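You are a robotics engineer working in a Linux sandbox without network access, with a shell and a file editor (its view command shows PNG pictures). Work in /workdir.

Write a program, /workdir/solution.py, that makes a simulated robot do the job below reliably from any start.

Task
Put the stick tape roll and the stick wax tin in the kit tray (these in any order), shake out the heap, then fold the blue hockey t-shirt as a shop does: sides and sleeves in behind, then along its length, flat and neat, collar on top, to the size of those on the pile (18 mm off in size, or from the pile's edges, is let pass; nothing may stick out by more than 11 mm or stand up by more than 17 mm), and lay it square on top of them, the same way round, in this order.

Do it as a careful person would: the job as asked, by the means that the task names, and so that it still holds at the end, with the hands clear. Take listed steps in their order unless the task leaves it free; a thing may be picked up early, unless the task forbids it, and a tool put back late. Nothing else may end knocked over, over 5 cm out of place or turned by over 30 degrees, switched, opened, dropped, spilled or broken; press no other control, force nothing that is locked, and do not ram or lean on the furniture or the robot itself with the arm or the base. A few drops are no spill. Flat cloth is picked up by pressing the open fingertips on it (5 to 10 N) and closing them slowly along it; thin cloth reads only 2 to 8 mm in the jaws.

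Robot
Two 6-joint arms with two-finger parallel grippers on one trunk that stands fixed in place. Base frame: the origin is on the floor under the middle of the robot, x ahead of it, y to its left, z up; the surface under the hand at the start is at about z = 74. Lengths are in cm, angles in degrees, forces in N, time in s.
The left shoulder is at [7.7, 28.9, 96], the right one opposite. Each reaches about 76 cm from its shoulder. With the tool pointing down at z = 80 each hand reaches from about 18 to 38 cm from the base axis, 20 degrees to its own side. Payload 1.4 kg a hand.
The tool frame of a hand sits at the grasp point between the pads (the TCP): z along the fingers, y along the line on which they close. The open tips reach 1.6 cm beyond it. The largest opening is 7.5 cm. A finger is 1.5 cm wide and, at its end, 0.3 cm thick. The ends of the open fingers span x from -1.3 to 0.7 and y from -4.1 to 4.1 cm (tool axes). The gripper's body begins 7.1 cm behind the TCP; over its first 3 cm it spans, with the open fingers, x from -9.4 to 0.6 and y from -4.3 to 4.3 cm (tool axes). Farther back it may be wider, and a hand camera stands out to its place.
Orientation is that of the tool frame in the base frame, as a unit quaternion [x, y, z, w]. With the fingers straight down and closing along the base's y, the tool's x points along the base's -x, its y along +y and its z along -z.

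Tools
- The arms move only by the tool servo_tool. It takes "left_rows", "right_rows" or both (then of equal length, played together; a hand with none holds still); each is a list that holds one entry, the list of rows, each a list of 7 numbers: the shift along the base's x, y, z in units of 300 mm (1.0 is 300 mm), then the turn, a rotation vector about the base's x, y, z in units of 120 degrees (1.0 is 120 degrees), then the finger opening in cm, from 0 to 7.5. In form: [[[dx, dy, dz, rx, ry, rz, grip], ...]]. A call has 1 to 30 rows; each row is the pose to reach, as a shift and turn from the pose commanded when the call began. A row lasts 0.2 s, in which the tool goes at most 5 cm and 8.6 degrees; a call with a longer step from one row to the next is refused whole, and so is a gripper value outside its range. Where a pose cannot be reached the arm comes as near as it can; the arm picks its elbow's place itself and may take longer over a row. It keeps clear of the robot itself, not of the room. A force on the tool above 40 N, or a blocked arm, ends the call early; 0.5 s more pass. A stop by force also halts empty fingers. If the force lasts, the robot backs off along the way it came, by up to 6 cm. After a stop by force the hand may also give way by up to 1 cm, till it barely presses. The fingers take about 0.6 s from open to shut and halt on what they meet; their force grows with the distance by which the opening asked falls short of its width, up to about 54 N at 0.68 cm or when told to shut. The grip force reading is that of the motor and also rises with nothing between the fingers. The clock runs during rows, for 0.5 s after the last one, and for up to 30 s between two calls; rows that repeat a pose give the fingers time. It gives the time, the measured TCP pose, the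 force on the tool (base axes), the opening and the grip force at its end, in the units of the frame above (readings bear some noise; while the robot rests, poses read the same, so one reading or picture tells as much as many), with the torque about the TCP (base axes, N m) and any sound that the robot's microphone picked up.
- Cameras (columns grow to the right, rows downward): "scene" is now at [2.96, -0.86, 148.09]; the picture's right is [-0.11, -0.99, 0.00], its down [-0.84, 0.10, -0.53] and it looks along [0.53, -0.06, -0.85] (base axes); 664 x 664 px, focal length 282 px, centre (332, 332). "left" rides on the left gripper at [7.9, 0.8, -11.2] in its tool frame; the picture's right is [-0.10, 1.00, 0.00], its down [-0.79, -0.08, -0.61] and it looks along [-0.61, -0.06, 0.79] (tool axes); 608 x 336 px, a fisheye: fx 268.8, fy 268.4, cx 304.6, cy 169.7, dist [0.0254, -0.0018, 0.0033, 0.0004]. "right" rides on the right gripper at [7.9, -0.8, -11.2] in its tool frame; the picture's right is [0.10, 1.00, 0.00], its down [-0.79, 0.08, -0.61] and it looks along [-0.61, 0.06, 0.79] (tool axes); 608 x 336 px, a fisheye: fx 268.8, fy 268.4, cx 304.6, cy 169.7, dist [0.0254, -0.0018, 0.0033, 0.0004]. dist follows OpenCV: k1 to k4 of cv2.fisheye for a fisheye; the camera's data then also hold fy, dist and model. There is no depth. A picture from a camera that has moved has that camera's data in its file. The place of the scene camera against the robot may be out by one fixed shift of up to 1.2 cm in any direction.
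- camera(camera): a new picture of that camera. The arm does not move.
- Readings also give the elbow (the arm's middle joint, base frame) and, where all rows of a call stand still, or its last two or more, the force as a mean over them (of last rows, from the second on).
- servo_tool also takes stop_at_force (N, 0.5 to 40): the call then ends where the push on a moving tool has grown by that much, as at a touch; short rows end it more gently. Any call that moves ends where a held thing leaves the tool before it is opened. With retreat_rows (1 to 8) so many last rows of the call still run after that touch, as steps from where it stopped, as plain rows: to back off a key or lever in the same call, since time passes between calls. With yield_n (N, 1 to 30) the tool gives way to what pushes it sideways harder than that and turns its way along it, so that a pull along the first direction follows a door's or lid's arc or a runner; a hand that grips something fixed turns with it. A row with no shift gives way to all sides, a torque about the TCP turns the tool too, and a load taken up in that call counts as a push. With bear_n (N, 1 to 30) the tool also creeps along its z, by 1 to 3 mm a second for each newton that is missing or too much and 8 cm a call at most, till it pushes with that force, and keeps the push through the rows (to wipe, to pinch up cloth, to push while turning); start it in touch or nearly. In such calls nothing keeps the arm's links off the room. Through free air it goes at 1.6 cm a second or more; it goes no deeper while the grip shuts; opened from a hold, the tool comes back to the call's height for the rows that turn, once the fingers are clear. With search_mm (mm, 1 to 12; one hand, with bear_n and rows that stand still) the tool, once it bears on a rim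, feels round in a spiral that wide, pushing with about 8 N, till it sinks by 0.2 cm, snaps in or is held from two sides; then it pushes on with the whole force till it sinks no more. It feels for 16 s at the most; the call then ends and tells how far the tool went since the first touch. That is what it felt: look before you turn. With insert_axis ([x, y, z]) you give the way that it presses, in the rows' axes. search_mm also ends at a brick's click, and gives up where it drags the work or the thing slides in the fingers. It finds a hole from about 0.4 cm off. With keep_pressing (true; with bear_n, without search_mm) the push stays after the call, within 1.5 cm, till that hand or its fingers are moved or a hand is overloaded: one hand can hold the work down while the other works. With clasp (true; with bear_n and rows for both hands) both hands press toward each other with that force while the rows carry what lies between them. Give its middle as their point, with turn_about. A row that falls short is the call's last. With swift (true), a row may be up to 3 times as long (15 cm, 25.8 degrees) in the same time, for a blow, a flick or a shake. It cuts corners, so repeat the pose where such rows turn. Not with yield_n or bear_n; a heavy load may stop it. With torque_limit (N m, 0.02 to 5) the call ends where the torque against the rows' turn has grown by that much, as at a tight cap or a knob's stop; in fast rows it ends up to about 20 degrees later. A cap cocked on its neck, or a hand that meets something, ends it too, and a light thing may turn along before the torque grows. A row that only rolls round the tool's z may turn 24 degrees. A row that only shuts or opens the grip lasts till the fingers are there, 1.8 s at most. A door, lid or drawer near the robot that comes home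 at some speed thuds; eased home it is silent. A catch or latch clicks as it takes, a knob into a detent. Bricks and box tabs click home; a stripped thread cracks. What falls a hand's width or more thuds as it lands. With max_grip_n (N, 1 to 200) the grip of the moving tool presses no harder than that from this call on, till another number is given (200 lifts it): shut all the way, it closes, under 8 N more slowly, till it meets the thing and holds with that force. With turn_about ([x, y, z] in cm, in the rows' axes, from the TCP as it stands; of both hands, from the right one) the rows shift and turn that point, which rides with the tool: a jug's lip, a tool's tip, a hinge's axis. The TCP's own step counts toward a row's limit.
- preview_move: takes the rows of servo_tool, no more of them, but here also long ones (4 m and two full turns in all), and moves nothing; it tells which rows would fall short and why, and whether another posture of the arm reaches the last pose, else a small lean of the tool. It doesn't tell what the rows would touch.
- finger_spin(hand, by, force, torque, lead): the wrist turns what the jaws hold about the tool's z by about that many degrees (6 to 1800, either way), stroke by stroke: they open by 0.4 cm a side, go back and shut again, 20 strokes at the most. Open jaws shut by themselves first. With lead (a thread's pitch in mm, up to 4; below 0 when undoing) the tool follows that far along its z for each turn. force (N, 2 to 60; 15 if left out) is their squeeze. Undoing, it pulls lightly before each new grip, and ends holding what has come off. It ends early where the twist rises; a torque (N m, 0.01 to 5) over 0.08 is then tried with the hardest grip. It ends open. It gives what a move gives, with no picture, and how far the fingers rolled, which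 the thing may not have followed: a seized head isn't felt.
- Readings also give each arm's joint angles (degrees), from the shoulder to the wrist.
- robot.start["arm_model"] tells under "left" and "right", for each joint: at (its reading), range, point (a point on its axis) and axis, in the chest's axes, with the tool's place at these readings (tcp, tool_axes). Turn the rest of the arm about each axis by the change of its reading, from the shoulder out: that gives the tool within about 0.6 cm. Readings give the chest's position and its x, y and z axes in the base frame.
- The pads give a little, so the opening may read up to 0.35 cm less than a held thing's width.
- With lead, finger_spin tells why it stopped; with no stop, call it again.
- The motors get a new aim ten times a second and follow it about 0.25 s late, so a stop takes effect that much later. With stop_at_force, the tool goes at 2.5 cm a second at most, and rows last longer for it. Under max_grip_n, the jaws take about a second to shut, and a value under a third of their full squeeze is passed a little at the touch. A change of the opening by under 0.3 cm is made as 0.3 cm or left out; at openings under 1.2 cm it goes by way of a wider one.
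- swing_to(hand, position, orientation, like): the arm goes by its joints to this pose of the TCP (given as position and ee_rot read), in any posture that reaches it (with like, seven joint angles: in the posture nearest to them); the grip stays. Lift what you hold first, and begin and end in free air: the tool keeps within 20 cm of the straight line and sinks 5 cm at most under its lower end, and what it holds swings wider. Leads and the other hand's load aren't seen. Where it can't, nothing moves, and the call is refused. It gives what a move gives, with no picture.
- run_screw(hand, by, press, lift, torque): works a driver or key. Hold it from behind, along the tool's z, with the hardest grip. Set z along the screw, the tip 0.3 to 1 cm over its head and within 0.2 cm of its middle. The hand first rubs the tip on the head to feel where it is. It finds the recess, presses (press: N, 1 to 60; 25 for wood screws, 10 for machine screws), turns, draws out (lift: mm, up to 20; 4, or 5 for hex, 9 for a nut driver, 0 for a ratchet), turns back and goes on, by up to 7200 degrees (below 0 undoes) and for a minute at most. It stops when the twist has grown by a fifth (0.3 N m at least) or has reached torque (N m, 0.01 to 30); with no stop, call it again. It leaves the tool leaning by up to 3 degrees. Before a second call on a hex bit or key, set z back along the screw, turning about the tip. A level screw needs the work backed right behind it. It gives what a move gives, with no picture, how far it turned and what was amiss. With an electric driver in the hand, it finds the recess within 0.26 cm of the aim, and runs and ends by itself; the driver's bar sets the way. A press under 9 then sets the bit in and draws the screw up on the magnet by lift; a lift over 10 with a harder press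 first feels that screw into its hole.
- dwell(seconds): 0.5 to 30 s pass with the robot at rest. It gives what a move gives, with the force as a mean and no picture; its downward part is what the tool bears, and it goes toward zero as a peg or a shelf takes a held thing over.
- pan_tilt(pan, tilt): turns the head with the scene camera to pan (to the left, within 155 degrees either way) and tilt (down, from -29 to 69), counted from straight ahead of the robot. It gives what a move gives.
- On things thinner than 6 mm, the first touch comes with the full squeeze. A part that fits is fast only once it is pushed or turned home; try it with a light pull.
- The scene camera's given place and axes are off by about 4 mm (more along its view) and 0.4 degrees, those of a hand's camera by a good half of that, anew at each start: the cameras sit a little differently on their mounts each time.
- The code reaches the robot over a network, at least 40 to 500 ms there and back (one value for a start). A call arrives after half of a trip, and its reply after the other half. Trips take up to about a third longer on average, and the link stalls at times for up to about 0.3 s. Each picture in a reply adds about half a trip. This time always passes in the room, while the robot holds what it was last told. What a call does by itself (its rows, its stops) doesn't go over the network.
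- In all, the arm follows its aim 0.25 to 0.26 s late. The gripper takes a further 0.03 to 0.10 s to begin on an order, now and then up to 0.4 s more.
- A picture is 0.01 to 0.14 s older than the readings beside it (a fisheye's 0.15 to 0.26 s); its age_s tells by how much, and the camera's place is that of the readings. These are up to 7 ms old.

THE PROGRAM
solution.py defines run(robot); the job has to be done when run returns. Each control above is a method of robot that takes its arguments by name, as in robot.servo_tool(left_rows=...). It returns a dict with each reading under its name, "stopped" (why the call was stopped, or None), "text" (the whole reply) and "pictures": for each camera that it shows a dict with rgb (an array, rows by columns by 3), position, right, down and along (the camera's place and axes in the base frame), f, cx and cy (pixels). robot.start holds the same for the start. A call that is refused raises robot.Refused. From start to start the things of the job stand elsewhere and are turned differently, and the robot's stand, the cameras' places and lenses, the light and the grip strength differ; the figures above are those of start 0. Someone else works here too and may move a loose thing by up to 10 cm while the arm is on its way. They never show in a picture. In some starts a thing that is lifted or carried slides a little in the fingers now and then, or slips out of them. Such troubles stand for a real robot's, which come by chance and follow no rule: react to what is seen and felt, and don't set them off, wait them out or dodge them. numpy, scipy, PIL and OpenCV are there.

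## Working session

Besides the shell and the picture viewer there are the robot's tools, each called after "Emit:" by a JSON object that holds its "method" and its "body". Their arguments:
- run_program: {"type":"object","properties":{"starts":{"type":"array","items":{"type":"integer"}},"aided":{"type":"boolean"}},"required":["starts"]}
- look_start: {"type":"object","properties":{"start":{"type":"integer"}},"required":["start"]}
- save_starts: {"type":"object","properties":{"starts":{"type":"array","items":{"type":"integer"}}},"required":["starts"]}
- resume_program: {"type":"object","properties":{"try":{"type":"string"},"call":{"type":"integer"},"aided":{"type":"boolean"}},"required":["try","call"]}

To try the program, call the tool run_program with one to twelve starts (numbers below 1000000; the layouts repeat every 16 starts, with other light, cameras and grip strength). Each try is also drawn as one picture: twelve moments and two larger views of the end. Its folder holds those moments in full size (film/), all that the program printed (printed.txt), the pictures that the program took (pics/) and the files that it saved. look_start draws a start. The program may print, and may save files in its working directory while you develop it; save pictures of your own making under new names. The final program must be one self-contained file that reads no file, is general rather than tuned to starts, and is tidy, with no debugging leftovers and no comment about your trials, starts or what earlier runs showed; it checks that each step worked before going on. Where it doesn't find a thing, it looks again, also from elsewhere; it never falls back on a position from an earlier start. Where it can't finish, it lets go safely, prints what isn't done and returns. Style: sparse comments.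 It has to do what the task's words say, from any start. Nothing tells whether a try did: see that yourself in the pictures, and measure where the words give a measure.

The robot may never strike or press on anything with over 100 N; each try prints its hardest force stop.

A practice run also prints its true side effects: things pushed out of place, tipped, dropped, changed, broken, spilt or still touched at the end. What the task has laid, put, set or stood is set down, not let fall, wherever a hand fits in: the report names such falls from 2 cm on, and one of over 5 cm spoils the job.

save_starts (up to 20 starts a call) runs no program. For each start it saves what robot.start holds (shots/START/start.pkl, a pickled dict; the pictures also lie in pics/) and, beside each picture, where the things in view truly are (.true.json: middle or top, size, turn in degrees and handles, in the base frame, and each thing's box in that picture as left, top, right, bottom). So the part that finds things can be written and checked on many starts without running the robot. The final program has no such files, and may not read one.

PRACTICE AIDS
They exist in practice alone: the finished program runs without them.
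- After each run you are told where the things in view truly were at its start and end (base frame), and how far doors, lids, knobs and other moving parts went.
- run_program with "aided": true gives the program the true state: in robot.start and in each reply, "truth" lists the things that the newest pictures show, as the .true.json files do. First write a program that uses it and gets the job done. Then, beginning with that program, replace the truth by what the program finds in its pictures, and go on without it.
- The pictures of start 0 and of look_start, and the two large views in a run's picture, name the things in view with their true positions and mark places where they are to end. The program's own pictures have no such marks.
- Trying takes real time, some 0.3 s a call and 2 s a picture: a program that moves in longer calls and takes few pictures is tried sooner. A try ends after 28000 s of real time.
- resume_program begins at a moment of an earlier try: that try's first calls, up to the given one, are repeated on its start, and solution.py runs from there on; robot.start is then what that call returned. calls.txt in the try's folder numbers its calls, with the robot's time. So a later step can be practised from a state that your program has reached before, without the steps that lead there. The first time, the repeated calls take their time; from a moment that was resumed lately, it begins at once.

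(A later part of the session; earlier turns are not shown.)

```bash
cd /workdir; ls dev; wc -l dev/*.py; cat dev/mk.sh; cat dev/o1.py; cat dev/o2.py; cat dev/main.py; cat dev/dbg.py
```

```text
all.py
common.py
dbg.py
e1.py
e2.py
e3.py
e4.py
e5.py
e6.py
e7.py
e8.py
e9.py
fin.py
fitcol.py
fitcol2.py
fitcol3.py
fitcol4.py
fitcol5.py
fitcol6.py
fold.py
heap.py
lg.sh
lib.py
main.py
matplotlib_free.py
mk.sh
mock.py
moves.py
o1.py
o2.py
probe.py
probe2.py
probe_old.py
show.py
sub.py
t_things.py
t_vis.py
things.py
tow.py
util.py
v1.py
v2.py
vis.py
    24 dev/all.py
    84 dev/common.py
    81 dev/dbg.py
    32 dev/e1.py
     6 dev/e2.py
    30 dev/e3.py
    46 dev/e4.py
   212 dev/e5.py
   243 dev/e6.py
    23 dev/e7.py
    20 dev/e8.py
    19 dev/e9.py
    15 dev/fin.py
    30 dev/fitcol.py
    31 dev/fitcol2.py
    17 dev/fitcol3.py
    25 dev/fitcol4.py
    37 dev/fitcol5.py
    16 dev/fitcol6.py
   248 dev/fold.py
   180 dev/heap.py
   387 dev/lib.py
    69 dev/main.py
     2 dev/matplotlib_free.py
   141 dev/mock.py
   150 dev/moves.py
     3 dev/o1.py
     3 dev/o2.py
    42 dev/probe.py
    15 dev/probe2.py
    36 dev/probe_old.py
    19 dev/show.py
     3 dev/sub.py
    13 dev/t_things.py
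     6 dev/t_vis.py
   152 dev/things.py
   101 dev/tow.py
    18 dev/util.py
    10 dev/v1.py
     7 dev/v2.py
   358 dev/vis.py
  2954 total
#!/bin/bash
cd /workdir/dev; cat lib.py vis.py things.py moves.py fold.py heap.py tow.py dbg.py main.py "$@" > ../solution.py; python3 -c "import ast;ast.parse(open('../solution.py').read())"


OPT = dict(truth=True, clock=420, shakes=5, fling=START % 2)


OPT = dict(truth=True, clock=420, shakes=0, wide=28)


# ---------------------------------------------------------------- the job

def recognise(A, view, mask, near):
    """The step that the t-shirt is ready for, and its frame. near: its frame after the last step, if known."""
    printed = print_area(view, mask, 1.2) > 4
    if near is not None:
        points = GRID[view.cloth(1.2 if printed else 0.9)]
        along, overhangs = near.local(points)[:, 0], points[:, 0] < A.edge + 1
        cut = overhangs.any() and abs(near.yaw) < 55
        F, length, sides = oblong(points[along > along[overhangs].max() + 1] if cut and not printed else points, near.yaw)
        widths = np.diff(sides)[:-1]
        log('OBLONG', F.o, F.yaw, length, 'print', print_area(view, mask, 1.2), '\n', sides.T, np.diff(sides).T)  # DEV
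        if 16.5 < widths.min() and widths.max() < OPT.get('wide', 25):
            if printed and 20 < length < 27:
                return stack, F
            if not printed and (25 if cut else 45) < length < 52:
                return fold_strip, Frame(F(length - LENGTH, 0), F.yaw)
        for s in (1, -1):
            F, misfit = fit_shirt(mask, s, near.yaw)
            log('FIT', s, F.o, F.yaw, misfit, fold_line(view, F, s))  # DEV
            if not printed and misfit < 0.9 and all(b and 6 < b < 14.8 for b in fold_line(view, F, s)):
                return fold_second_side, F
    F, misfit = fit_shirt(mask)
    log('FIT', 0, F.o, F.yaw, misfit)  # DEV
    if not printed and misfit < 0.7 and abs(F.yaw) < 40 and A.edge < 27.5:
        return fold_first_side, F
    return shake_out, None


def fold_and_stack(A):
    """Looks before each step, and starts over by shaking the t-shirt out if a fold has gone wrong."""
    F, failures = None, 0
    F = OPT.get('hint')  # DEV
    for attempt in range(OPT.get('steps', 30)):
        try:
            view = look_for(A, lambda view: view if area(view.plan('blue')) > 30 else None)
            if view is None:
                return False
            mask = view.cloth(0.4)
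            facts(A, 'look')  # DEV
            step, F = recognise(A, view, mask, F) if failures < 3 else (shake_out, None)
            mark(A, step.__name__, F)  # DEV
            if stop_here(A, step): return False  # DEV
            F, failures = step(A, view, mask, F), 0
            if F is STACKED:
                return True
        except Trouble as trouble:
            print('Trying again:', trouble)
            log('TROUBLE', trouble)  # DEV
            failures += 1
            recover(A)
    return False


def run(robot):
    A = Arms(Counted(robot))
    try:
        A.park(angle=85)
        A.robot.pan_tilt(pan=HEAD[0], tilt=HEAD[1])
        A.edge = find_edge(A.scene())
        A.pile = look_for(A, find_pile)
        log('edge', A.edge, OPT)
        log('left out', stow_both(A))
        log('DONE', fold_and_stack(A))
    except Exception:
        log(traceback.format_exc())
        facts(A, 'fail', True)


import os, time, traceback
LOG = open('log.txt', 'a') if __name__ != 'lib' else None
T0 = time.time()
START = int(os.getcwd().split('start')[-1].split('_')[0]) if 'start' in os.getcwd() else 0


def log(*a):
    with np.printoptions(precision=1, suppress=True, linewidth=200):
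        print(*[round(x, 2) if isinstance(x, float) else x for x in a], file=LOG, flush=True)


def state(A, hand, tag=''):
    r = A.last
    log(f"{tag:8s} t={r['clock']:.1f} real={time.time() - T0:.0f}", hand, 'tip', A.felt_tip(hand), 'cmd', A.tip(hand), 'F', r[hand + '_ft_force'], 'w', r[hand + '_width'], 'gf', r[hand + '_grasp_force'], r['stopped'] or '')


def facts(A, tag='', shoot=False):
    if shoot:
        A.picture('scene')
    sh = [t for t in getattr(A, 'truth', None) or [] if 'blue' in t['name']]
    if sh:
        pts = np.array(sh[0]['own_corners'] + [sh[0]['neck']])
        log('  PTS', tag, f"t={A.last['clock']:.0f}", ' '.join('%s(%.1f,%.1f,%.1f)' % (n, *p) for n, p in zip('hR hL sL sR nk'.split(), pts)), 'top', sh[0]['top_z'])


import pickle
RUN = int(os.getcwd().split('/')[-1][:3]) if os.getcwd().split('/')[-1][:3].isdigit() else 0


class Counted:
    def __init__(self, robot, n=0):
        self.r, self.n, self.start, self.Refused = robot, n, robot.start, robot.Refused

    def __getattr__(self, name):
        def call(**k):
            self.n += 1
            return getattr(self.r, name)(**k)
        return call


def mark(A, name, *args):
    d = {k: v for k, v in A.__dict__.items() if k not in ('robot', 'last')}
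    flat = lambda v: ('F', v.o, v.yaw) if hasattr(v, 'yaw') else v
    pickle.dump(({k: flat(v) for k, v in d.items()}, [flat(v) for v in args]), open(f'mark_{A.robot.n}.pkl', 'wb'))
    log('MARK', name, A.robot.n)
    return args[0] if args else None


def restore(robot, run, n):
    A = Arms(Counted(robot, n))
    d, args = pickle.load(open(f'/workdir/runs/{run}/mark_{n}.pkl', 'rb'))
    full = lambda v: Frame(*v[1:]) if isinstance(v, tuple) and isinstance(v[0], str) else v
    A.__dict__.update({k: full(v) for k, v in d.items()})
    return (A, *map(full, args))


def true_sides(A, mask, sides):
    sh = [t for t in getattr(A, 'truth', None) or [] if 'blue' in t['name']]
    if not sh or not OPT.get('truth'):
        return sides
    c = np.array(sh[0]['own_corners'])[:, :2]
    pairs, good = [(c[0], c[3]), (c[1], c[2])], []
    for side in sides:
        if any(norm(side[1] - h) < 5 and norm(side[2] - t) < 4 for h, t in pairs): good.append(side)
        else: log('  VETO', side)
    corners = corners_of(mask) + [A.felt_tip('left')[:2]] * holds(A, 'left')
    for h, t in pairs:
        H, T = (min(corners, key=lambda p: norm(p - q)) for q in (h, t))
        if norm(H - h) < 4 and norm(T - t) < 3 and norm(H - T) > 25 and not any(norm(g[2] - T) < 3 for g in good):
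            log('  ADDED', H, T); good.append((9, H, T))
    return good


COUNT = {}


def stop_here(A, step):
    COUNT[step.__name__] = COUNT.get(step.__name__, 0) + 1
    return A.last['clock'] > OPT.get('clock', 1e9) or step.__name__ == OPT.get('until') or COUNT.get('shake_out', 0) > OPT.get('shakes', 99)
```

```bash
cd /workdir; cat dev/lib.py
```

```text
"""Stows the tape roll and the wax tin, opens out and folds the t-shirt, and lays it on the pile."""
import math
import numpy as np
import cv2
from scipy.optimize import least_squares
from scipy.spatial.transform import Rotation as Rot

SIDE = {'left': 1, 'right': -1}
OTHER = {'left': 'right', 'right': 'left'}
TABLE = 74.0
TIP = 1.6
UP = np.array([0.0, 0.0, 1.0])


class Trouble(Exception):
    """A step did not go as planned; the caller looks again."""


# ---------------------------------------------------------------- geometry

def norm(v):
    return np.linalg.norm(v, axis=-1)


def unit(v):
    v = np.asarray(v, float)
    return v / max(norm(v), 1e-9)


def rot(axis, deg):
    return Rot.from_rotvec(unit(axis) * math.radians(deg)).as_matrix()


def heading(v):
    return math.degrees(math.atan2(v[1], v[0]))


def dirv(deg):
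    return np.stack([np.cos(np.radians(deg)), np.sin(np.radians(deg))], -1)


def wrap(a, period=360.0):
    return (a + period / 2) % period - period / 2


def beyond(value, limit):
    return np.maximum(value - limit, 0)


def xyz(p, z):
    p = np.asarray(p, float)
    return np.concatenate([p[..., :2], np.broadcast_to(np.asarray(z, float), p.shape[:-1])[..., None]], -1)


def through(points, step=4.0, n=None):
    """Evenly spaced points along a polyline, without its first."""
    points = np.array(points, float)
    s = np.r_[0, np.cumsum(norm(np.diff(points, axis=0)))]
    n = n or max(1, math.ceil(s[-1] / step))
    return np.stack([np.interp(np.arange(1, n + 1) / n * s[-1], s, c) for c in points.T], 1)


def climb(score, start, spread, levels=5):
    q, step = np.array(start, float), np.array(spread, float)
    best = score(q)
    for _ in range(levels):
        for _ in range(12):
            before = best
            for move in np.concatenate([np.diag(step), -np.diag(step)]):
                value = score(q + move)
                if value > best:
                    q, best = q + move, value
            if best == before:
                break
        step /= 2
    return q, best


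class Frame:
    """Axes on the table: a runs along the heading yaw, b to the left of it."""

    def __init__(self, origin, yaw):
        self.o, self.yaw, self.u, self.v = np.array(origin, float)[:2], yaw, dirv(yaw), dirv(yaw + 90)

    def __call__(self, a, b, height=None):
        p = self.o + np.multiply.outer(a, self.u) + np.multiply.outer(b, self.v)
        return p if height is None else xyz(p, TABLE + height)

    def local(self, p):
        d = np.asarray(p)[..., :2] - self.o
        return np.stack([d @ self.u, d @ self.v], -1)


# ---------------------------------------------------------------- the arms' build

LIMITS = np.array([[-110, 110], [-88, 118], [2, 162], [-88, 88], [2, 178], [-118, 118]], float)
CAMERA = np.array([7.9, 0.0, -11.2])
GIRTH = np.array([6.0, 5.8, 4.6, 4.3, 4.5, 7.3, 4.0, 2.5, 2.0, 2.0, 9.2])


def base_of(hand):
    return np.array([6.0, 30.0 * SIDE[hand]])


def radial(hand, p):
    return heading(np.asarray(p)[:2] - base_of(hand))


def stretch_to(hand, p):
    return norm(np.asarray(p)[..., :2] - base_of(hand))


def tool(yaw, pitch=0.0):
    """Fingers down, facing yaw and closing across it; pitch leans the tips forward."""
    return rot(UP, yaw) @ rot([0, 1, 0], -pitch) @ np.diag([-1.0, 1.0, -1.0])


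def yaw_of(R):
    """The heading that the tool would face if it were stood upright."""
    upright = rot(np.cross(R[:, 2], -UP), math.degrees(math.acos(np.clip(-R[2, 2], -1, 1)))) @ R
    return heading(-upright[:2, 0])


def ik(hand, p, R):
    """Joint angles, and by how much the arm could stretch farther."""
    wrist = np.asarray(p, float) - 4.4 * R[:, 0] - 16.7 * R[:, 2]
    turn = radial(hand, wrist)
    u, n = xyz(dirv(turn), 0), xyz(dirv(turn + 90), 0)
    side = float(np.clip(R[:, 2] @ n, -1, 1))
    d = unit(R[:, 2] - side * n)
    pitch = (math.degrees(math.atan2(d @ u, d[2])) + 60) % 360 - 60
    fore = wrist - 7.35 * d - xyz(base_of(hand), 96)
    r, h = fore @ u - 2.0, fore[2]
    bend = math.acos(np.clip((r * r + h * h - 26.4 ** 2 - 25.22 ** 2) / (2 * 26.4 * 25.22), -1, 1))
    shoulder = math.degrees(math.atan2(r, h) - math.atan2(25.22 * math.sin(bend), 26.4 + 25.22 * math.cos(bend)))
    elbow = math.degrees(bend) + 13.76
    x0 = np.cross(n, d)
    roll = math.degrees(math.atan2(np.cross(x0, R[:, 0]) @ R[:, 2], x0 @ R[:, 0]))
    q = np.array([turn, shoulder, elbow, pitch - shoulder - elbow, 90 + math.degrees(math.asin(side)), roll])
    return q, 51.62 - math.hypot(r, h)


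def chain(hand, q):
    """Shoulder, elbow, the two wrist joints, the TCP and the tool's axes."""
    u, n = xyz(dirv(q[0]), 0), xyz(dirv(q[0] + 90), 0)
    upper, fore, d = (math.sin(a) * u + math.cos(a) * UP for a in np.radians([q[1], q[1] + q[2] - 13.76, q[1:4].sum()]))
    joints = np.cumsum([xyz(base_of(hand), 96) + 2 * u, 26.4 * upper, 25.22 * fore, 7.35 * d], 0)
    z = math.sin(math.radians(q[4])) * d - math.cos(math.radians(q[4])) * n
    x = rot(z, q[5]) @ np.cross(n, d)
    return joints, joints[3] + 16.7 * z + 4.4 * x, np.stack([x, np.cross(z, x), z], 1)


def skeleton(hand, p, R):
    """Centres of the balls, of radius GIRTH, that stand for the arm."""
    q = ik(hand, p, R)[0]
    shoulder, elbow, wrist, roll = chain(hand, q)[0]
    bracket = wrist - 24.5 * rot(xyz(dirv(q[0] + 90), 0), q[1] + q[2]) @ UP
    gripper = p + np.array([[-4.4, 0, -10], [-2.2, 0, -4.5], [0, 0, 0], CAMERA]) @ R.T
    return np.array([shoulder, elbow, (bracket + wrist) / 2, (bracket + 3 * wrist) / 4, wrist, roll, *gripper, bracket])


def gap_between(left, right):
    a, b = skeleton('left', *left[:2]), skeleton('right', *right[:2])
    return float((norm(a[:, None] - b) - GIRTH[:, None] - GIRTH).min())


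def margin(hand, p, R):
    """Room left to the joints' ends and to the trunk, in degrees (a centimetre counts as four)."""
    q, slack = ik(hand, p, R)
    wrist, camera = np.abs(p + np.array([[-4.4, 0, -16.7], CAMERA]) @ R.T)
    trunk = min(norm(np.maximum(point - box, 0)) - radius for point, box, radius in
                ((wrist, (16.5, 41, 99), 7.5), (camera, (9, 36, 100), 2.5), (camera, (16.5, 14, 86), 3.5)))
    return min(4 * slack, 4 * trunk, float(np.minimum(q - LIMITS[:, 0], LIMITS[:, 1] - q).min()))


def tip_pose(hand, tip, R, need=4.0):
    """The tool with its fingertips at tip, leaned for reach or off the trunk by as little as it takes."""
    axis, best = xyz(dirv(radial(hand, tip) - 90), 0), (-1e9, None)
    for off_trunk in range(0, 41, 5) if tip[0] < 34 else (0,):
        for lean in range(0, 96, 2) if stretch_to(hand, tip) > 33 else sorted(range(-40, 70, 2), key=abs):
            R2 = rot([0, 1, 0], off_trunk) @ rot(axis, lean) @ R
            pose = (tip - TIP * R2[:, 2], R2)
            room = margin(hand, *pose)
            if room >= need:
                return pose
            best = max(best, (room, pose), key=lambda b: b[0])
    return best[1]


def facing_within(hand, p, yaw):
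    return tool(radial(hand, p) + np.clip(wrap(yaw - radial(hand, p)), -105, 105))


def leaned(hand, p, R, need=3.0):
    return tip_pose(hand, p + TIP * R[:, 2], R, need)[1]


def turn_between(Ra, Rb):
    return Rot.from_matrix(Rb @ Ra.T).as_rotvec()


def blend(a, b, t):
    return (a[0] + (b[0] - a[0]) * t, Rot.from_rotvec(turn_between(a[1], b[1]) * t).as_matrix() @ a[1],
            a[2] + (b[2] - a[2]) * t)


def steps_needed(a, b, step=4.8, turn=8.3):
    return max(1, math.ceil(norm(b[0] - a[0]) / step), math.ceil(np.degrees(norm(turn_between(a[1], b[1]))) / turn))


def giving_way(hand, p, R, angle):
    """The pose leaned about the fingertips, with the wrist toward the hand's own side."""
    return tip_pose(hand, p + TIP * R[:, 2], rot([1, 0, 0], -SIDE[hand] * angle) @ R, 1.0) if angle > 0 else (p, R)


def kept_apart(rows):
    """Leans both tools wherever the arms would meet."""
    def leaning(i, angle):
        return {h: (*giving_way(h, *rows[h][i][:2], angle), rows[h][i][2]) for h in SIDE}

    n = len(rows['left'])
    need = np.array([next((a for a in range(0, 36, 4) if gap_between(**leaning(i, a)) > 2.2), 36) for i in range(n)])
    need = (need - 5 * np.abs(np.arange(n)[:, None] - np.arange(n))).max(1)
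    fixed = [leaning(i, need[i]) for i in range(n)]
    return {h: [f[h] for f in fixed] for h in SIDE}


# ---------------------------------------------------------------- moving

class Arms:
    """Keeps the commanded poses. A row is (TCP, tool axes, opening) in the base frame."""

    def __init__(self, robot):
        self.robot, self.last = robot, robot.start
        self.cmd = {h: self.pose(h) for h in SIDE}
        self.grip = {h: min(7.5, round(self.width(h), 1)) for h in SIDE}
        self.unsure = {h: True for h in SIDE}
        self.offset = {h: np.zeros(2) for h in SIDE}
        self.floor = {h: 0.3 for h in SIDE}
        self.white = {}
        self.edge, self.tray, self.pile = BOX[0], None, None

    def pose(self, hand):
        return np.array(self.last[hand + '_position'], float), Rot.from_quat(self.last[hand + '_ee_rot']).as_matrix()

    def pos(self, hand):
        return self.pose(hand)[0]

    def width(self, hand):
        return self.last[hand + '_width']

    def now(self, hand):
        return (*self.cmd[hand], self.grip[hand])

    def tip(self, hand):
        return self.cmd[hand][0] + TIP * self.cmd[hand][1][:, 2]

    def felt_tip(self, hand):
        p, R = self.pose(hand)
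        return p + TIP * R[:, 2]

    def play(self, rows, **options):
        """Plays rows (hand -> list) and tells whether they ran to their end."""
        n = max(len(r) for r in rows.values())
        rows = {h: [self.now(h)] + r + r[-1:] * (n - len(r)) for h, r in rows.items()}
        k = 3 if options.get('swift') else 1
        fine = {h: [] for h in rows}
        for i in range(n):
            m = max(steps_needed(r[i], r[i + 1], 4.8 * k, 8.3 * k) for r in rows.values())
            for h, r in rows.items():
                fine[h] += [blend(r[i], r[i + 1], (j + 1) / m) for j in range(m)]
        total = len(fine[h])
        for i in range(0, total, 30):
            args = {h + '_rows': [[[*((p - self.cmd[h][0]) / 30).tolist(),
                                    *(np.degrees(turn_between(self.cmd[h][1], R)) / 120).tolist(),
                                    float(np.clip(g, 0, 7.5))] for p, R, g in r[i:i + 30]]] for h, r in fine.items()}
            self.last = self.robot.servo_tool(**args, **options)
            cut = bool(self.last['stopped']) or any('out of reach' in key for key in self.last)
            if cut: log('   !', self.last['stopped'], [(k, self.last[k]) for k in self.last if 'out of reach' in k])  # DEV
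            for h, r in fine.items():
                p, R, self.grip[h] = r[i:i + 30][-1]
                self.cmd[h] = (np.array(p, float), R)
                if cut:
                    self.cmd[h], self.unsure[h] = self.pose(h), True
                elif 'bear_n' in options:
                    self.cmd[h], self.unsure[h] = (self.pos(h), R), True
                elif self.unsure[h] and i + 30 >= total and p[2] > TABLE + 6:
                    self.cmd[h], self.unsure[h] = self.pose(h), False
            if cut:
                return False
        return True

    def line(self, hand, p=None, R=None, grip=None, n=1, step=4.5, start=None):
        a = start or self.now(hand)
        b = (a[0] if p is None else np.asarray(p, float), a[1] if R is None else R, a[2] if grip is None else grip)
        n = max(n, steps_needed(a, b, step))
        return [(*blend(a, b, (i + 1) / n)[:2], b[2]) for i in range(n)]

    def move(self, hand, p=None, R=None, grip=None, n=1, **options):
        return self.play({hand: self.line(hand, p, R, grip, n)}, **options)

    def swing(self, hand, start, p, R, grip):
        """Rows that go round the arm's base, by way of its joint angles."""
        qa, qb = ik(hand, *start[:2])[0], ik(hand, p, R)[0]
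        ea, eb = start[0] - chain(hand, qa)[1], p - chain(hand, qb)[1]
        way = []
        for t in np.arange(1, 60) / 60:
            _, at, axes = chain(hand, qa + (qb - qa) * t)
            at = at + ea * (1 - t) + eb * t
            way.append((xyz(at, max(at[2], min(start[0][2], p[2]))), axes, grip))
        way.append((p, R, grip))
        rows = [start]
        for a, b in zip(way, way[1:]):
            if steps_needed(rows[-1], b) > 1:
                rows.append(a)
        return [(at, leaned(hand, at, axes, 1.0), grip) for at, axes, _ in rows[1:]] + way[-1:]

    def route(self, hand, p, R, grip=None, clear=TABLE + 11):
        """Up, across at a safe height, and down to the pose."""
        rows = [self.now(hand)]
        p0, R0, grip0 = rows[0]
        if p0[2] < clear - 1:
            rows += self.line(hand, xyz(p0, clear), leaned(hand, xyz(p0, clear), R0))
        over = xyz(p, max(p[2], clear))
        rows += self.swing(hand, rows[-1], over, leaned(hand, over, R) if p[2] < clear else R, grip0 if grip is None else grip)
        if p[2] < clear:
            rows += self.line(hand, p, R, start=rows[-1], step=3.5)
        return rows[1:]

    def together(self, ways):
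        """Plays the hands' rows, holding one back for as long as it takes to keep the arms apart."""
        def delayed(rows):
            late = {h: [self.now(h)] * max(rows * SIDE[h], 0) + ways[h] for h in SIDE}
            n = max(map(len, late.values()))
            return {h: way + way[-1:] * (n - len(way)) for h, way in late.items()}

        def worth(rows):
            return min(3.0, *map(gap_between, *delayed(rows).values())) - 0.01 * abs(rows)

        return self.play(delayed(max(range(-20, 21, 4), key=worth)) if len(ways) == 2 else ways)

    def travel(self, goals, clear=TABLE + 11):
        if not self.together({h: self.route(h, *goal, clear=clear) for h, goal in goals.items()}):
            raise Trouble('an arm did not get there')

    def aside(self, hand, angle=50):
        return xyz(base_of(hand) + 29 * dirv(angle * SIDE[hand]), 94), tool(angle * SIDE[hand])

    def park(self, *hands, angle=50):
        away = [h for h in hands or SIDE if norm(self.cmd[h][0] - self.aside(h, angle)[0]) > 3]
        if away:
            self.together({h: self.route(h, *self.aside(h, angle)) for h in away})

    def trace(self, hand, tips, R=None):
        """Rows that take the fingertips through tips while the tool turns evenly to R."""
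        R0 = self.cmd[hand][1]
        R = tool(yaw_of(R0)) if R is None else R
        here, there = radial(hand, self.cmd[hand][0]), radial(hand, tips[-1])
        yaws = [here + wrap(yaw_of(R0) - here), there + wrap(yaw_of(R) - there)]
        leans = [turn_between(tool(yaw), axes) for yaw, axes in zip(yaws, (R0, R))]
        rows = []
        for t, tip in zip(np.arange(1, len(tips) + 1) / len(tips), tips):
            lean = Rot.from_rotvec(leans[0] * (1 - t) + leans[1] * t).as_matrix()
            rows.append((*tip_pose(hand, np.asarray(tip, float), lean @ tool(yaws[0] * (1 - t) + yaws[1] * t)), self.grip[hand]))
        return rows

    def glide(self, paths, step=3.5, **options):
        """paths: hand -> (way points of the fingertips, tool axes at the end or None for upright)."""
        ways = {h: [self.tip(h), *points] for h, (points, _) in paths.items()}
        n = max(len(through(way, step)) for way in ways.values())
        rows = {h: self.trace(h, through(ways[h], n=n), R) for h, (_, R) in paths.items()}
        return self.play(kept_apart(rows) if len(rows) == 2 else rows, **options)

    def picture(self, camera):
        reply = self.robot.camera(camera=camera)
        self.truth = reply.get('truth')  # DEV
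        return reply['pictures'][camera]

    def scene(self):
        view = View(self.picture('scene'), arms={h: self.pose(h) for h in SIDE}, white=self.white.get('scene'))
        self.white['scene'] = view.white
        return view

    def close_up(self, hand):
        view = View(self.picture(hand), fingers=(*self.pose(hand), self.width(hand)), white=self.white.get(hand))
        self.white[hand] = view.white
        return view
```

```bash
cd /workdir; cat dev/vis.py
```

```text
# ---------------------------------------------------------------- seeing

RES = 0.25
BOX = (8.0, 100.0, -110.0, 60.0)
GRID = np.stack(np.broadcast_arrays(np.arange(BOX[1], BOX[0], -RES)[:, None], np.arange(BOX[3], BOX[2], -RES)[None, :]), -1)
RING = dirv(np.arange(0, 360, 15))
FINGER = ((1.7, (-1.4, 0.6), (-0.25, 0.5)), (-4.5, (-5.5, 0.7), (-0.3, 2.2)), (-7.1, (-7.0, 0.7), (-0.3, 2.2)))


def to_cell(p):
    p = np.asarray(p, float)
    return np.stack([(BOX[3] - p[..., 1]) / RES, (BOX[1] - p[..., 0]) / RES], -1)


def to_base(c):
    c = np.asarray(c, float)
    return np.stack([BOX[1] - c[..., 1] * RES, BOX[3] - c[..., 0] * RES], -1)


def sample(img, uv, border=0):
    uv = np.asarray(uv, np.float32)
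    flat = uv.reshape(-1, uv.shape[-2], 2)
    out = cv2.remap(img.astype(np.float32), flat[..., 0].copy(), flat[..., 1].copy(), cv2.INTER_LINEAR, borderValue=border)
    return out.reshape(uv.shape[:-1] + img.shape[2:])


def disc(r):
    return cv2.getStructuringElement(cv2.MORPH_ELLIPSE, (2 * r + 1, 2 * r + 1))


def grown(mask, r):
    return (cv2.dilate if r > 0 else cv2.erode)(mask.astype(np.uint8), disc(abs(r))) > 0


def closed(mask, r):
    return grown(grown(mask, r), -r)


def opened(mask, r):
    return grown(grown(mask, -r), r)


def blobs(mask):
    n, labels, stats, _ = cv2.connectedComponentsWithStats(mask.astype(np.uint8))
    return [labels == i for i in sorted(range(1, n), key=lambda i: -stats[i, 4])[:12]]


def contours(mask):
    return cv2.findContours(mask.astype(np.uint8), cv2.RETR_EXTERNAL, cv2.CHAIN_APPROX_NONE)[0]


def filled(mask):
    return cv2.drawContours(np.zeros(mask.shape, np.uint8), contours(mask), -1, 1, -1) > 0


def area(mask):
    return float(mask.sum()) * RES ** 2


def outside_by(mask):
    """Distance of each cell from the mask's outline in cm, below 0 within it."""
    far = [cv2.distanceTransform(m.astype(np.uint8), cv2.DIST_L2, 5) for m in (~mask, mask)]
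    return (far[0] - far[1] + mask - 0.5) * RES


class View:
    """A picture, its colours taken relative to the table's and sorted into the things of the job."""

    def __init__(self, pic, arms=None, fingers=None, white=None):
        self.pic = pic
        img = cv2.GaussianBlur(pic['rgb'].astype(np.float32), (0, 0), 0.7)
        hidden = self.behind_fingers(*fingers) if fingers else self.behind_arms(arms or {})
        top = sample(img * ~hidden[..., None], self.pixel(xyz(GRID[60:280:4, ::4], TABLE))).reshape(-1, 3)
        pale = top[(top.min(1) > 0.62 * top.max(1)) & (top.max(1) > 70)]
        if len(pale) > 60:
            white = np.median(pale[pale.sum(1) >= np.percentile(pale.sum(1), 40)], axis=0)
        self.white = np.full(3, 180.0) if white is None else white
        self.colour = img / self.white.astype(np.float32)
        r, g, b = np.moveaxis(self.colour, -1, 0)
        hi, lo = self.colour.max(-1), self.colour.min(-1)
        self.masks = {
            'blue': (b > 1.5 * r + 0.02) & (b > 1.27 * g),
            'teal': (g > 1.08 * r + 0.06) & (b < 1.2 * g) & (b > 0.7 * g) & ~hidden,
            'yellow': (b < 0.55 * g) & (g > 0.62 * r) & (r > 0.45),
            'red': (r > 1.7 * g + 0.03) & (r > 1.7 * b),
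            'dark': (hi < 0.45) & (b < 1.35 * r + 0.02) & (r < 1.7 * g + 0.03) & ~hidden,
            'pale': (lo > 0.55) & (lo > 0.78 * hi) & ~hidden,
            'seen': ~hidden}

    def pixel(self, P):
        pic = self.pic
        x, y, z = ((np.asarray(P, float) - pic['position']) @ pic[axis] for axis in ('right', 'down', 'along'))
        scale = 1 / np.maximum(z, 1.0)
        if pic.get('model') == 'fisheye':
            r = np.maximum(np.hypot(x, y), 1e-9)
            t = np.arctan2(r, z)
            scale = t * (1 + sum(k * t ** (2 * i + 2) for i, k in enumerate(pic['dist']))) / r
        return np.stack([pic['cx'] + pic['f'] * x * scale, pic['cy'] + pic.get('fy', pic['f']) * y * scale], -1) - 0.5

    def covered(self, corners):
        out = np.zeros(self.pic['rgb'].shape[:2], np.uint8)
        return cv2.fillConvexPoly(out, cv2.convexHull(np.round(self.pixel(corners)).astype(np.int32)), 1) > 0

    def behind_arms(self, arms):
        out = np.zeros(self.pic['rgb'].shape[:2], bool)
        for hand, pose in arms.items():
            balls = []
            for centre, r in zip(skeleton(hand, *pose), np.minimum(GIRTH, 5.0) + 1.0):
                across = unit(np.cross(centre - self.pic['position'], self.pic['down']))
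                balls.append(centre + r * RING @ [across, unit(np.cross(centre - self.pic['position'], across))])
            for i, j in ((0, 1), (1, 4), (10, 4), (4, 5), (5, 6), (6, 8), (6, 9)):
                out |= self.covered(np.concatenate([balls[i], balls[j]]))
        return out

    def behind_fingers(self, p, R, opening):
        body = [(x, y, z) for x, z in ((-9.4, -6.8), (0.8, -6.8), (0.8, -12.0)) for y in np.linspace(-5, 5, 7)]
        out = self.covered(p + np.array(body) @ R.T)
        for s in (-1, 1):
            finger = [(x, s * (opening / 2 + t), z) for z, xs, ts in FINGER for x in xs for t in ts]
            out |= self.covered(p + np.array(finger) @ R.T)
        v, u = np.indices(out.shape)
        return out | (np.hypot(u - self.pic['cx'], v - self.pic['cy']) > 1.08 * self.pic['f'])

    def plan(self, name, z=TABLE):
        """A mask seen from above, for things at the height z."""
        return sample(self.masks[name], self.pixel(xyz(GRID, z))) > 0.5

    def cloth(self, height=0.6):
        parts = blobs(opened(self.plan('blue', TABLE + height), 1))
        if not parts or area(parts[0]) < 30:
            raise Trouble('the blue t-shirt is not in view')
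        return filled(parts[0])

    def fit_solid(self, inside, shape, start, spread, outside=None):
        """Moves a convex solid, shape(parameters) -> corners, till its silhouette covers the inside pixels best."""
        gain = inside.astype(np.float32) - (self.masks['pale'] & ~inside if outside is None else outside)

        def silhouette(q):
            return cv2.convexHull(self.pixel(shape(q)).astype(np.float32))[:, 0]

        def score(q):
            hull = silhouette(q)
            lo = np.clip(np.floor(hull.min(0)).astype(int) - 1, 0, gain.shape[::-1])
            hi = np.clip(np.ceil(hull.max(0)).astype(int) + 2, 0, gain.shape[::-1])
            if min(hi - lo) < 2:
                return -1e9
            m = np.zeros((hi - lo)[::-1] * 3, np.uint8)
            cv2.fillConvexPoly(m, np.round(((hull - lo) * 3 + 1) * 16).astype(np.int32), 255, shift=4)
            m = cv2.resize(m, None, fx=1 / 3, fy=1 / 3, interpolation=cv2.INTER_AREA)
            return float((m * gain[lo[1]:hi[1], lo[0]:hi[0]]).sum()) / 255

        q, best = climb(score, start, spread)
        return q, best / max(cv2.contourArea(silhouette(q)), 1.0)


ROUND = {'tape roll': ('dark', 5.7), 'wax tin': ('teal', 5.0)}
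ROUND_TOP = TABLE + 2.5
TRAY = (18.0, 13.0)
PILE = (23.4, 20.4)
PILE_TOP = 4.1


def box_corners(F, size, heights):
    return np.array([F(a * size[0] / 2, b * size[1] / 2, h) for a in (-1, 1) for b in (-1, 1) for h in heights])


def distance_to_box(F, size, p):
    d = np.abs(F.local(p)) - np.array(size) / 2
    return norm(np.maximum(d, 0)) + np.minimum(d.max(-1), 0)


def find_round(view, name, edge, near=None):
    colour, size = ROUND[name]
    heights = (ROUND_TOP - 0.8 if colour == 'teal' else TABLE, ROUND_TOP)
    mask = view.plan(colour, ROUND_TOP - 0.6) & (GRID[..., 0] > edge + 0.5)
    if near is not None:
        mask &= norm(GRID - near) < 18

    def solid(q, extra=0.0):
        return np.concatenate([xyz(q + RING * (size / 2 + extra), z) for z in heights])

    found = []
    for m in blobs(opened(filled(closed(mask, 4)), 2)):
        if 0.3 < area(m) / (math.pi * size ** 2 / 4) < 4:
            inside = filled(closed(view.masks[colour] & view.covered(solid(GRID[m].mean(0), 3.0)), 3))
            q, cover = view.fit_solid(inside, solid, GRID[m].mean(0), (0.5, 0.5))
            around = inside[view.covered(solid(q, 2.0)) & ~view.covered(solid(q, 0.8))]
            found.append((cover - around.sum() / max(len(around), 1), tuple(q)))
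    return np.array(max(found)[1]) if found and max(found)[0] > 0.45 else None


def find_tray(view, edge, near=None):
    mask = view.plan('yellow', TABLE + 2) & (GRID[..., 0] > edge)
    mask &= GRID[..., 1] < 45 if near is None else norm(GRID - near.o) < 24
    parts = [m for m in blobs(mask) if area(m) > 4]
    if sum(map(area, parts)) < 50:
        return None
    c = np.concatenate([GRID[m] for m in parts if norm(GRID[m].mean(0) - GRID[parts[0]].mean(0)) < 16]).mean(0)
    starts = [(*c, a) for a in range(0, 180, 30)] if near is None else [(*near.o, near.yaw), (*c, near.yaw)]
    fits = [view.fit_solid(view.masks['yellow'], lambda q: box_corners(Frame(q, q[2]), TRAY, (0, 3.5)), s, (1.5, 1.5, 8))
            for s in starts]
    q = max(fits, key=lambda f: f[1])[0]
    return Frame(q, q[2])


def find_pile(view):
    """The middle of the top t-shirt, heading toward its collar: the print is widest at that end."""
    parts = blobs(opened(view.plan('red', TABLE + PILE_TOP), 2))
    if not parts or area(filled(parts[0])) < 300:
        return None
    top = filled(parts[0])
    corners = cv2.boxPoints(cv2.minAreaRect(GRID[top].astype(np.float32)))
    axes = [Frame(GRID[top].mean(0), heading(corners[1] - corners[0]) + k) for k in (0, 90, 180, 270)]
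    motif = GRID[grown(top, -6) & ~view.plan('red', TABLE + PILE_TOP)]
    if len(motif) < 50:
        return None

    def widening(F):
        a, b = F.local(motif).T
        return np.corrcoef(a, np.abs(b - b.mean()))[0, 1] + a.mean() / 5

    F = max(axes, key=widening)
    inside = filled(view.masks['red'] & view.covered(box_corners(F, (30, 30), (0, PILE_TOP))))
    q, _ = view.fit_solid(inside, lambda q: box_corners(Frame(q, q[2]), PILE, (PILE_TOP - 1.5, PILE_TOP - 0.4)),
                          (*F.o, F.yaw), (0.6, 0.6, 3))
    return Frame(q, wrap(q[2]))


def find_edge(view):
    """x of the table's front edge."""
    top = (view.plan('pale') | view.plan('blue'))[:, np.abs(GRID[0, :, 1] + 7) < 20].mean(1)
    return float(GRID[np.argmax((top < 0.3) & (GRID[:, 0, 0] < 40)), 0, 0]) + 1.0


HALF_SHIRT = np.array([(0, 18.25), (29.3, 18.2), (28, 21.8), (38.6, 27.4), (45.2, 14.8), (49.7, 5.7)])
SHIRT = np.concatenate([HALF_SHIRT, [(48.4, 0)], HALF_SHIRT[::-1] * [1, -1]])
MIDDLE = 24.8


def drawn(polygon):
    cells = np.round(to_cell(polygon) * 16).astype(np.int32)
    return cv2.fillPoly(np.zeros(GRID.shape[:2], np.uint8), [cells], 1, shift=4) > 0


def fit_shirt(mask, folded=0, near=None, seen=True):
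    """The frame at the middle of the hem, heading toward the collar, and the outlines' mean distance.

    folded names the side that is turned in: 1 for the left, -1 for the right."""
    field, centre = np.where(seen, outside_by(mask), 0.5), GRID[mask].mean(0)
    rim = through([*SHIRT, SHIRT[0]], 1.0) - [MIDDLE, 0]
    rim = rim[folded * rim[:, 1] < 7]

    def score(q):
        return -np.abs(sample(field, to_cell(Frame(q, q[2])(*rim.T)), 9)).mean()

    yaws = range(-180, 180, 10) if near is None else near + np.arange(-20, 21, 5)
    q, best = climb(score, max(((*(centre + 4 * folded * dirv(a + 90)), a) for a in yaws), key=score), (1, 1, 4))
    return Frame(Frame(q, q[2])(-MIDDLE, 0), q[2]), -best


def corners_of(mask):
    """Where the outline juts out, the sharpest first."""
    rim = max(contours(mask), key=len)[:, 0]
    share = cv2.GaussianBlur(mask.astype(np.float32), (0, 0), 1.8 / RES)[rim[:, 1], rim[:, 0]]
    rim, found = to_base(rim), []
    for i in np.argsort(share):
        if share[i] < 0.44 and share[i] <= share[norm(rim - rim[i]) < 2].min() and all(norm(rim[i] - p) > 3 for p in found):
            found.append(rim[i])
    return found


def inward_at(mask, p):
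    return unit(GRID[mask & (norm(GRID - p) < 5)].mean(0) - p)


def free_sides(mask, seen, held=()):
    """Stretches of the outline that run from a hem corner by the armpit to a sleeve's tip: (misfit, corner, tip)."""
    field, corners, found = outside_by(mask), corners_of(mask), []
    model = through(HALF_SHIRT[:5], 1.0)[3:-9] - HALF_SHIRT[0]
    inner = through([(6, 15), (32, 15), (35.5, 22.5)], 2.0) - HALF_SHIRT[0]
    for hem, tip, s in ((hem, tip, s) for hem in (*corners, *held) for tip in corners for s in (1, -1)):
        reach = (HALF_SHIRT[3] - HALF_SHIRT[0]) * [1, s]
        F, scale = Frame(hem, heading(tip - hem) - heading(reach)), norm(tip - hem) / norm(reach)
        if 0.78 < scale < 1.08:
            on, within = (to_cell(F(*(points * [scale, s * scale]).T)) for points in (model, inner))
            off = np.where(sample(seen, on) > 0.5, np.minimum(np.abs(sample(field, on, 9)), 4), 1.0)
            hollow = np.clip(sample(field, within, 9) + 1, 0, 4) * sample(seen, within)
            found.append((float(off.mean() + hollow.mean() + 2 * beyond(0.93, scale)), hem, tip))
    return sorted(found, key=lambda f: f[0])


def print_area(view, mask, height=0.6):
    return area(grown(mask, -3) & ~view.plan('blue', TABLE + height) & view.plan('seen', TABLE + height))


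def oblong(points, yaw):
    """The frame at the middle of the near end, the length, and the two sides' offsets at nine stations."""
    for _ in range(3):
        F = Frame(points.mean(0), yaw)
        a, b = F.local(points).T
        lo, hi = np.percentile(a, [1, 99])
        stations = lo + (hi - lo) * np.linspace(0.1, 0.9, 9)
        sides = np.array([np.percentile(b[np.argsort(np.abs(a - t))[:300]], [0, 100]) for t in stations])
        slope, mid = np.polyfit(stations, sides.mean(1), 1)
        yaw += math.degrees(math.atan(slope))
    lanes = mid + np.linspace(-0.4, 0.4, 9) * np.median(np.diff(sides))
    lo, hi = np.median([np.percentile(a[np.argsort(np.abs(b - t))[:400]], [0, 100]) for t in lanes], 0)
    return Frame(F(lo, mid), yaw), hi - lo, sides - mid


def cloth_ends(view, starts, way, height, far):
    """How far the cloth goes from each start along the direction way; nan where its outline is not in view."""
    out = np.arange(-4, far, 0.1)
    uv = view.pixel(xyz(starts[:, None] + out[:, None] * way, TABLE + height))
    blue, seen = (sample(view.masks[name], uv) > 0.5 for name in ('blue', 'seen'))
    ends = len(out) - np.argmax(blue[:, ::-1], 1)
    return np.array([out[i] if 5 < i < len(out) - 6 and row[i - 3:i + 6].all() else np.nan for i, row in zip(ends, seen)])


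def middling(values, least=2):
    values = values[~np.isnan(values)]
    return float(np.median(values)) if len(values) >= least else None


def fit_packet(view, guess, size, ground):
    """The middle of the folded t-shirt, which lies over the heights ground(points)."""
    rim = through(np.array([(1, 1), (1, -1), (-1, -1), (-1, 1), (1, 1)]) * np.array(size) / 2, 3.0)

    def solid(q):
        points = Frame(q, q[2])(*rim.T)
        return np.concatenate([xyz(points, TABLE + ground(points) + h) for h in (0.7, 1.6)])

    inside = filled(view.masks['blue'])
    q, cover = max((view.fit_solid(inside, solid, (*guess.o, guess.yaw + d), (1.5, 1.5, 5), ~inside & view.masks['seen'])
                    for d in (-12, 0, 12)), key=lambda f: f[1])
    return Frame(q, q[2]), cover


def shift_of_outline(view, mask, at, guess, height):
    """How far the hand's camera sees the cloth's outline near at from where the mask has it, and the misfit."""
    blue = view.plan('blue', TABLE + height)
    rim = GRID[blue & ~grown(blue, -1) & grown(view.plan('seen', TABLE + height), -2) & grown(opened(~blue, 3), 2)]
    rim = rim[norm(rim - at - guess) < 13]
    if len(rim) < 20:
        return guess, 9.0
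    field, weight = outside_by(mask), np.exp(-norm(rim - at - guess) ** 2 / 60)

    def misfit(q):
        moved = Frame(at, q[2])(*((rim - at - q[:2]) * (1 + q[3])).T)
        return float(np.minimum(np.abs(sample(field, to_cell(moved), 9) + RES / 2), 1.5) @ weight / weight.sum())

    def score(q):
        return -misfit(q) - 0.01 * norm(q[:2] - guess) ** 2 - 0.003 * q[2] ** 2 - 10 * q[3] ** 2

    q, _ = max((climb(score, (*(guess + d), 0, 0), (0.5, 0.5, 2, 0.03), 4) for d in (0, *RING[::4] * 1.6)), key=lambda f: f[1])
    return q[:2], misfit(q)
```

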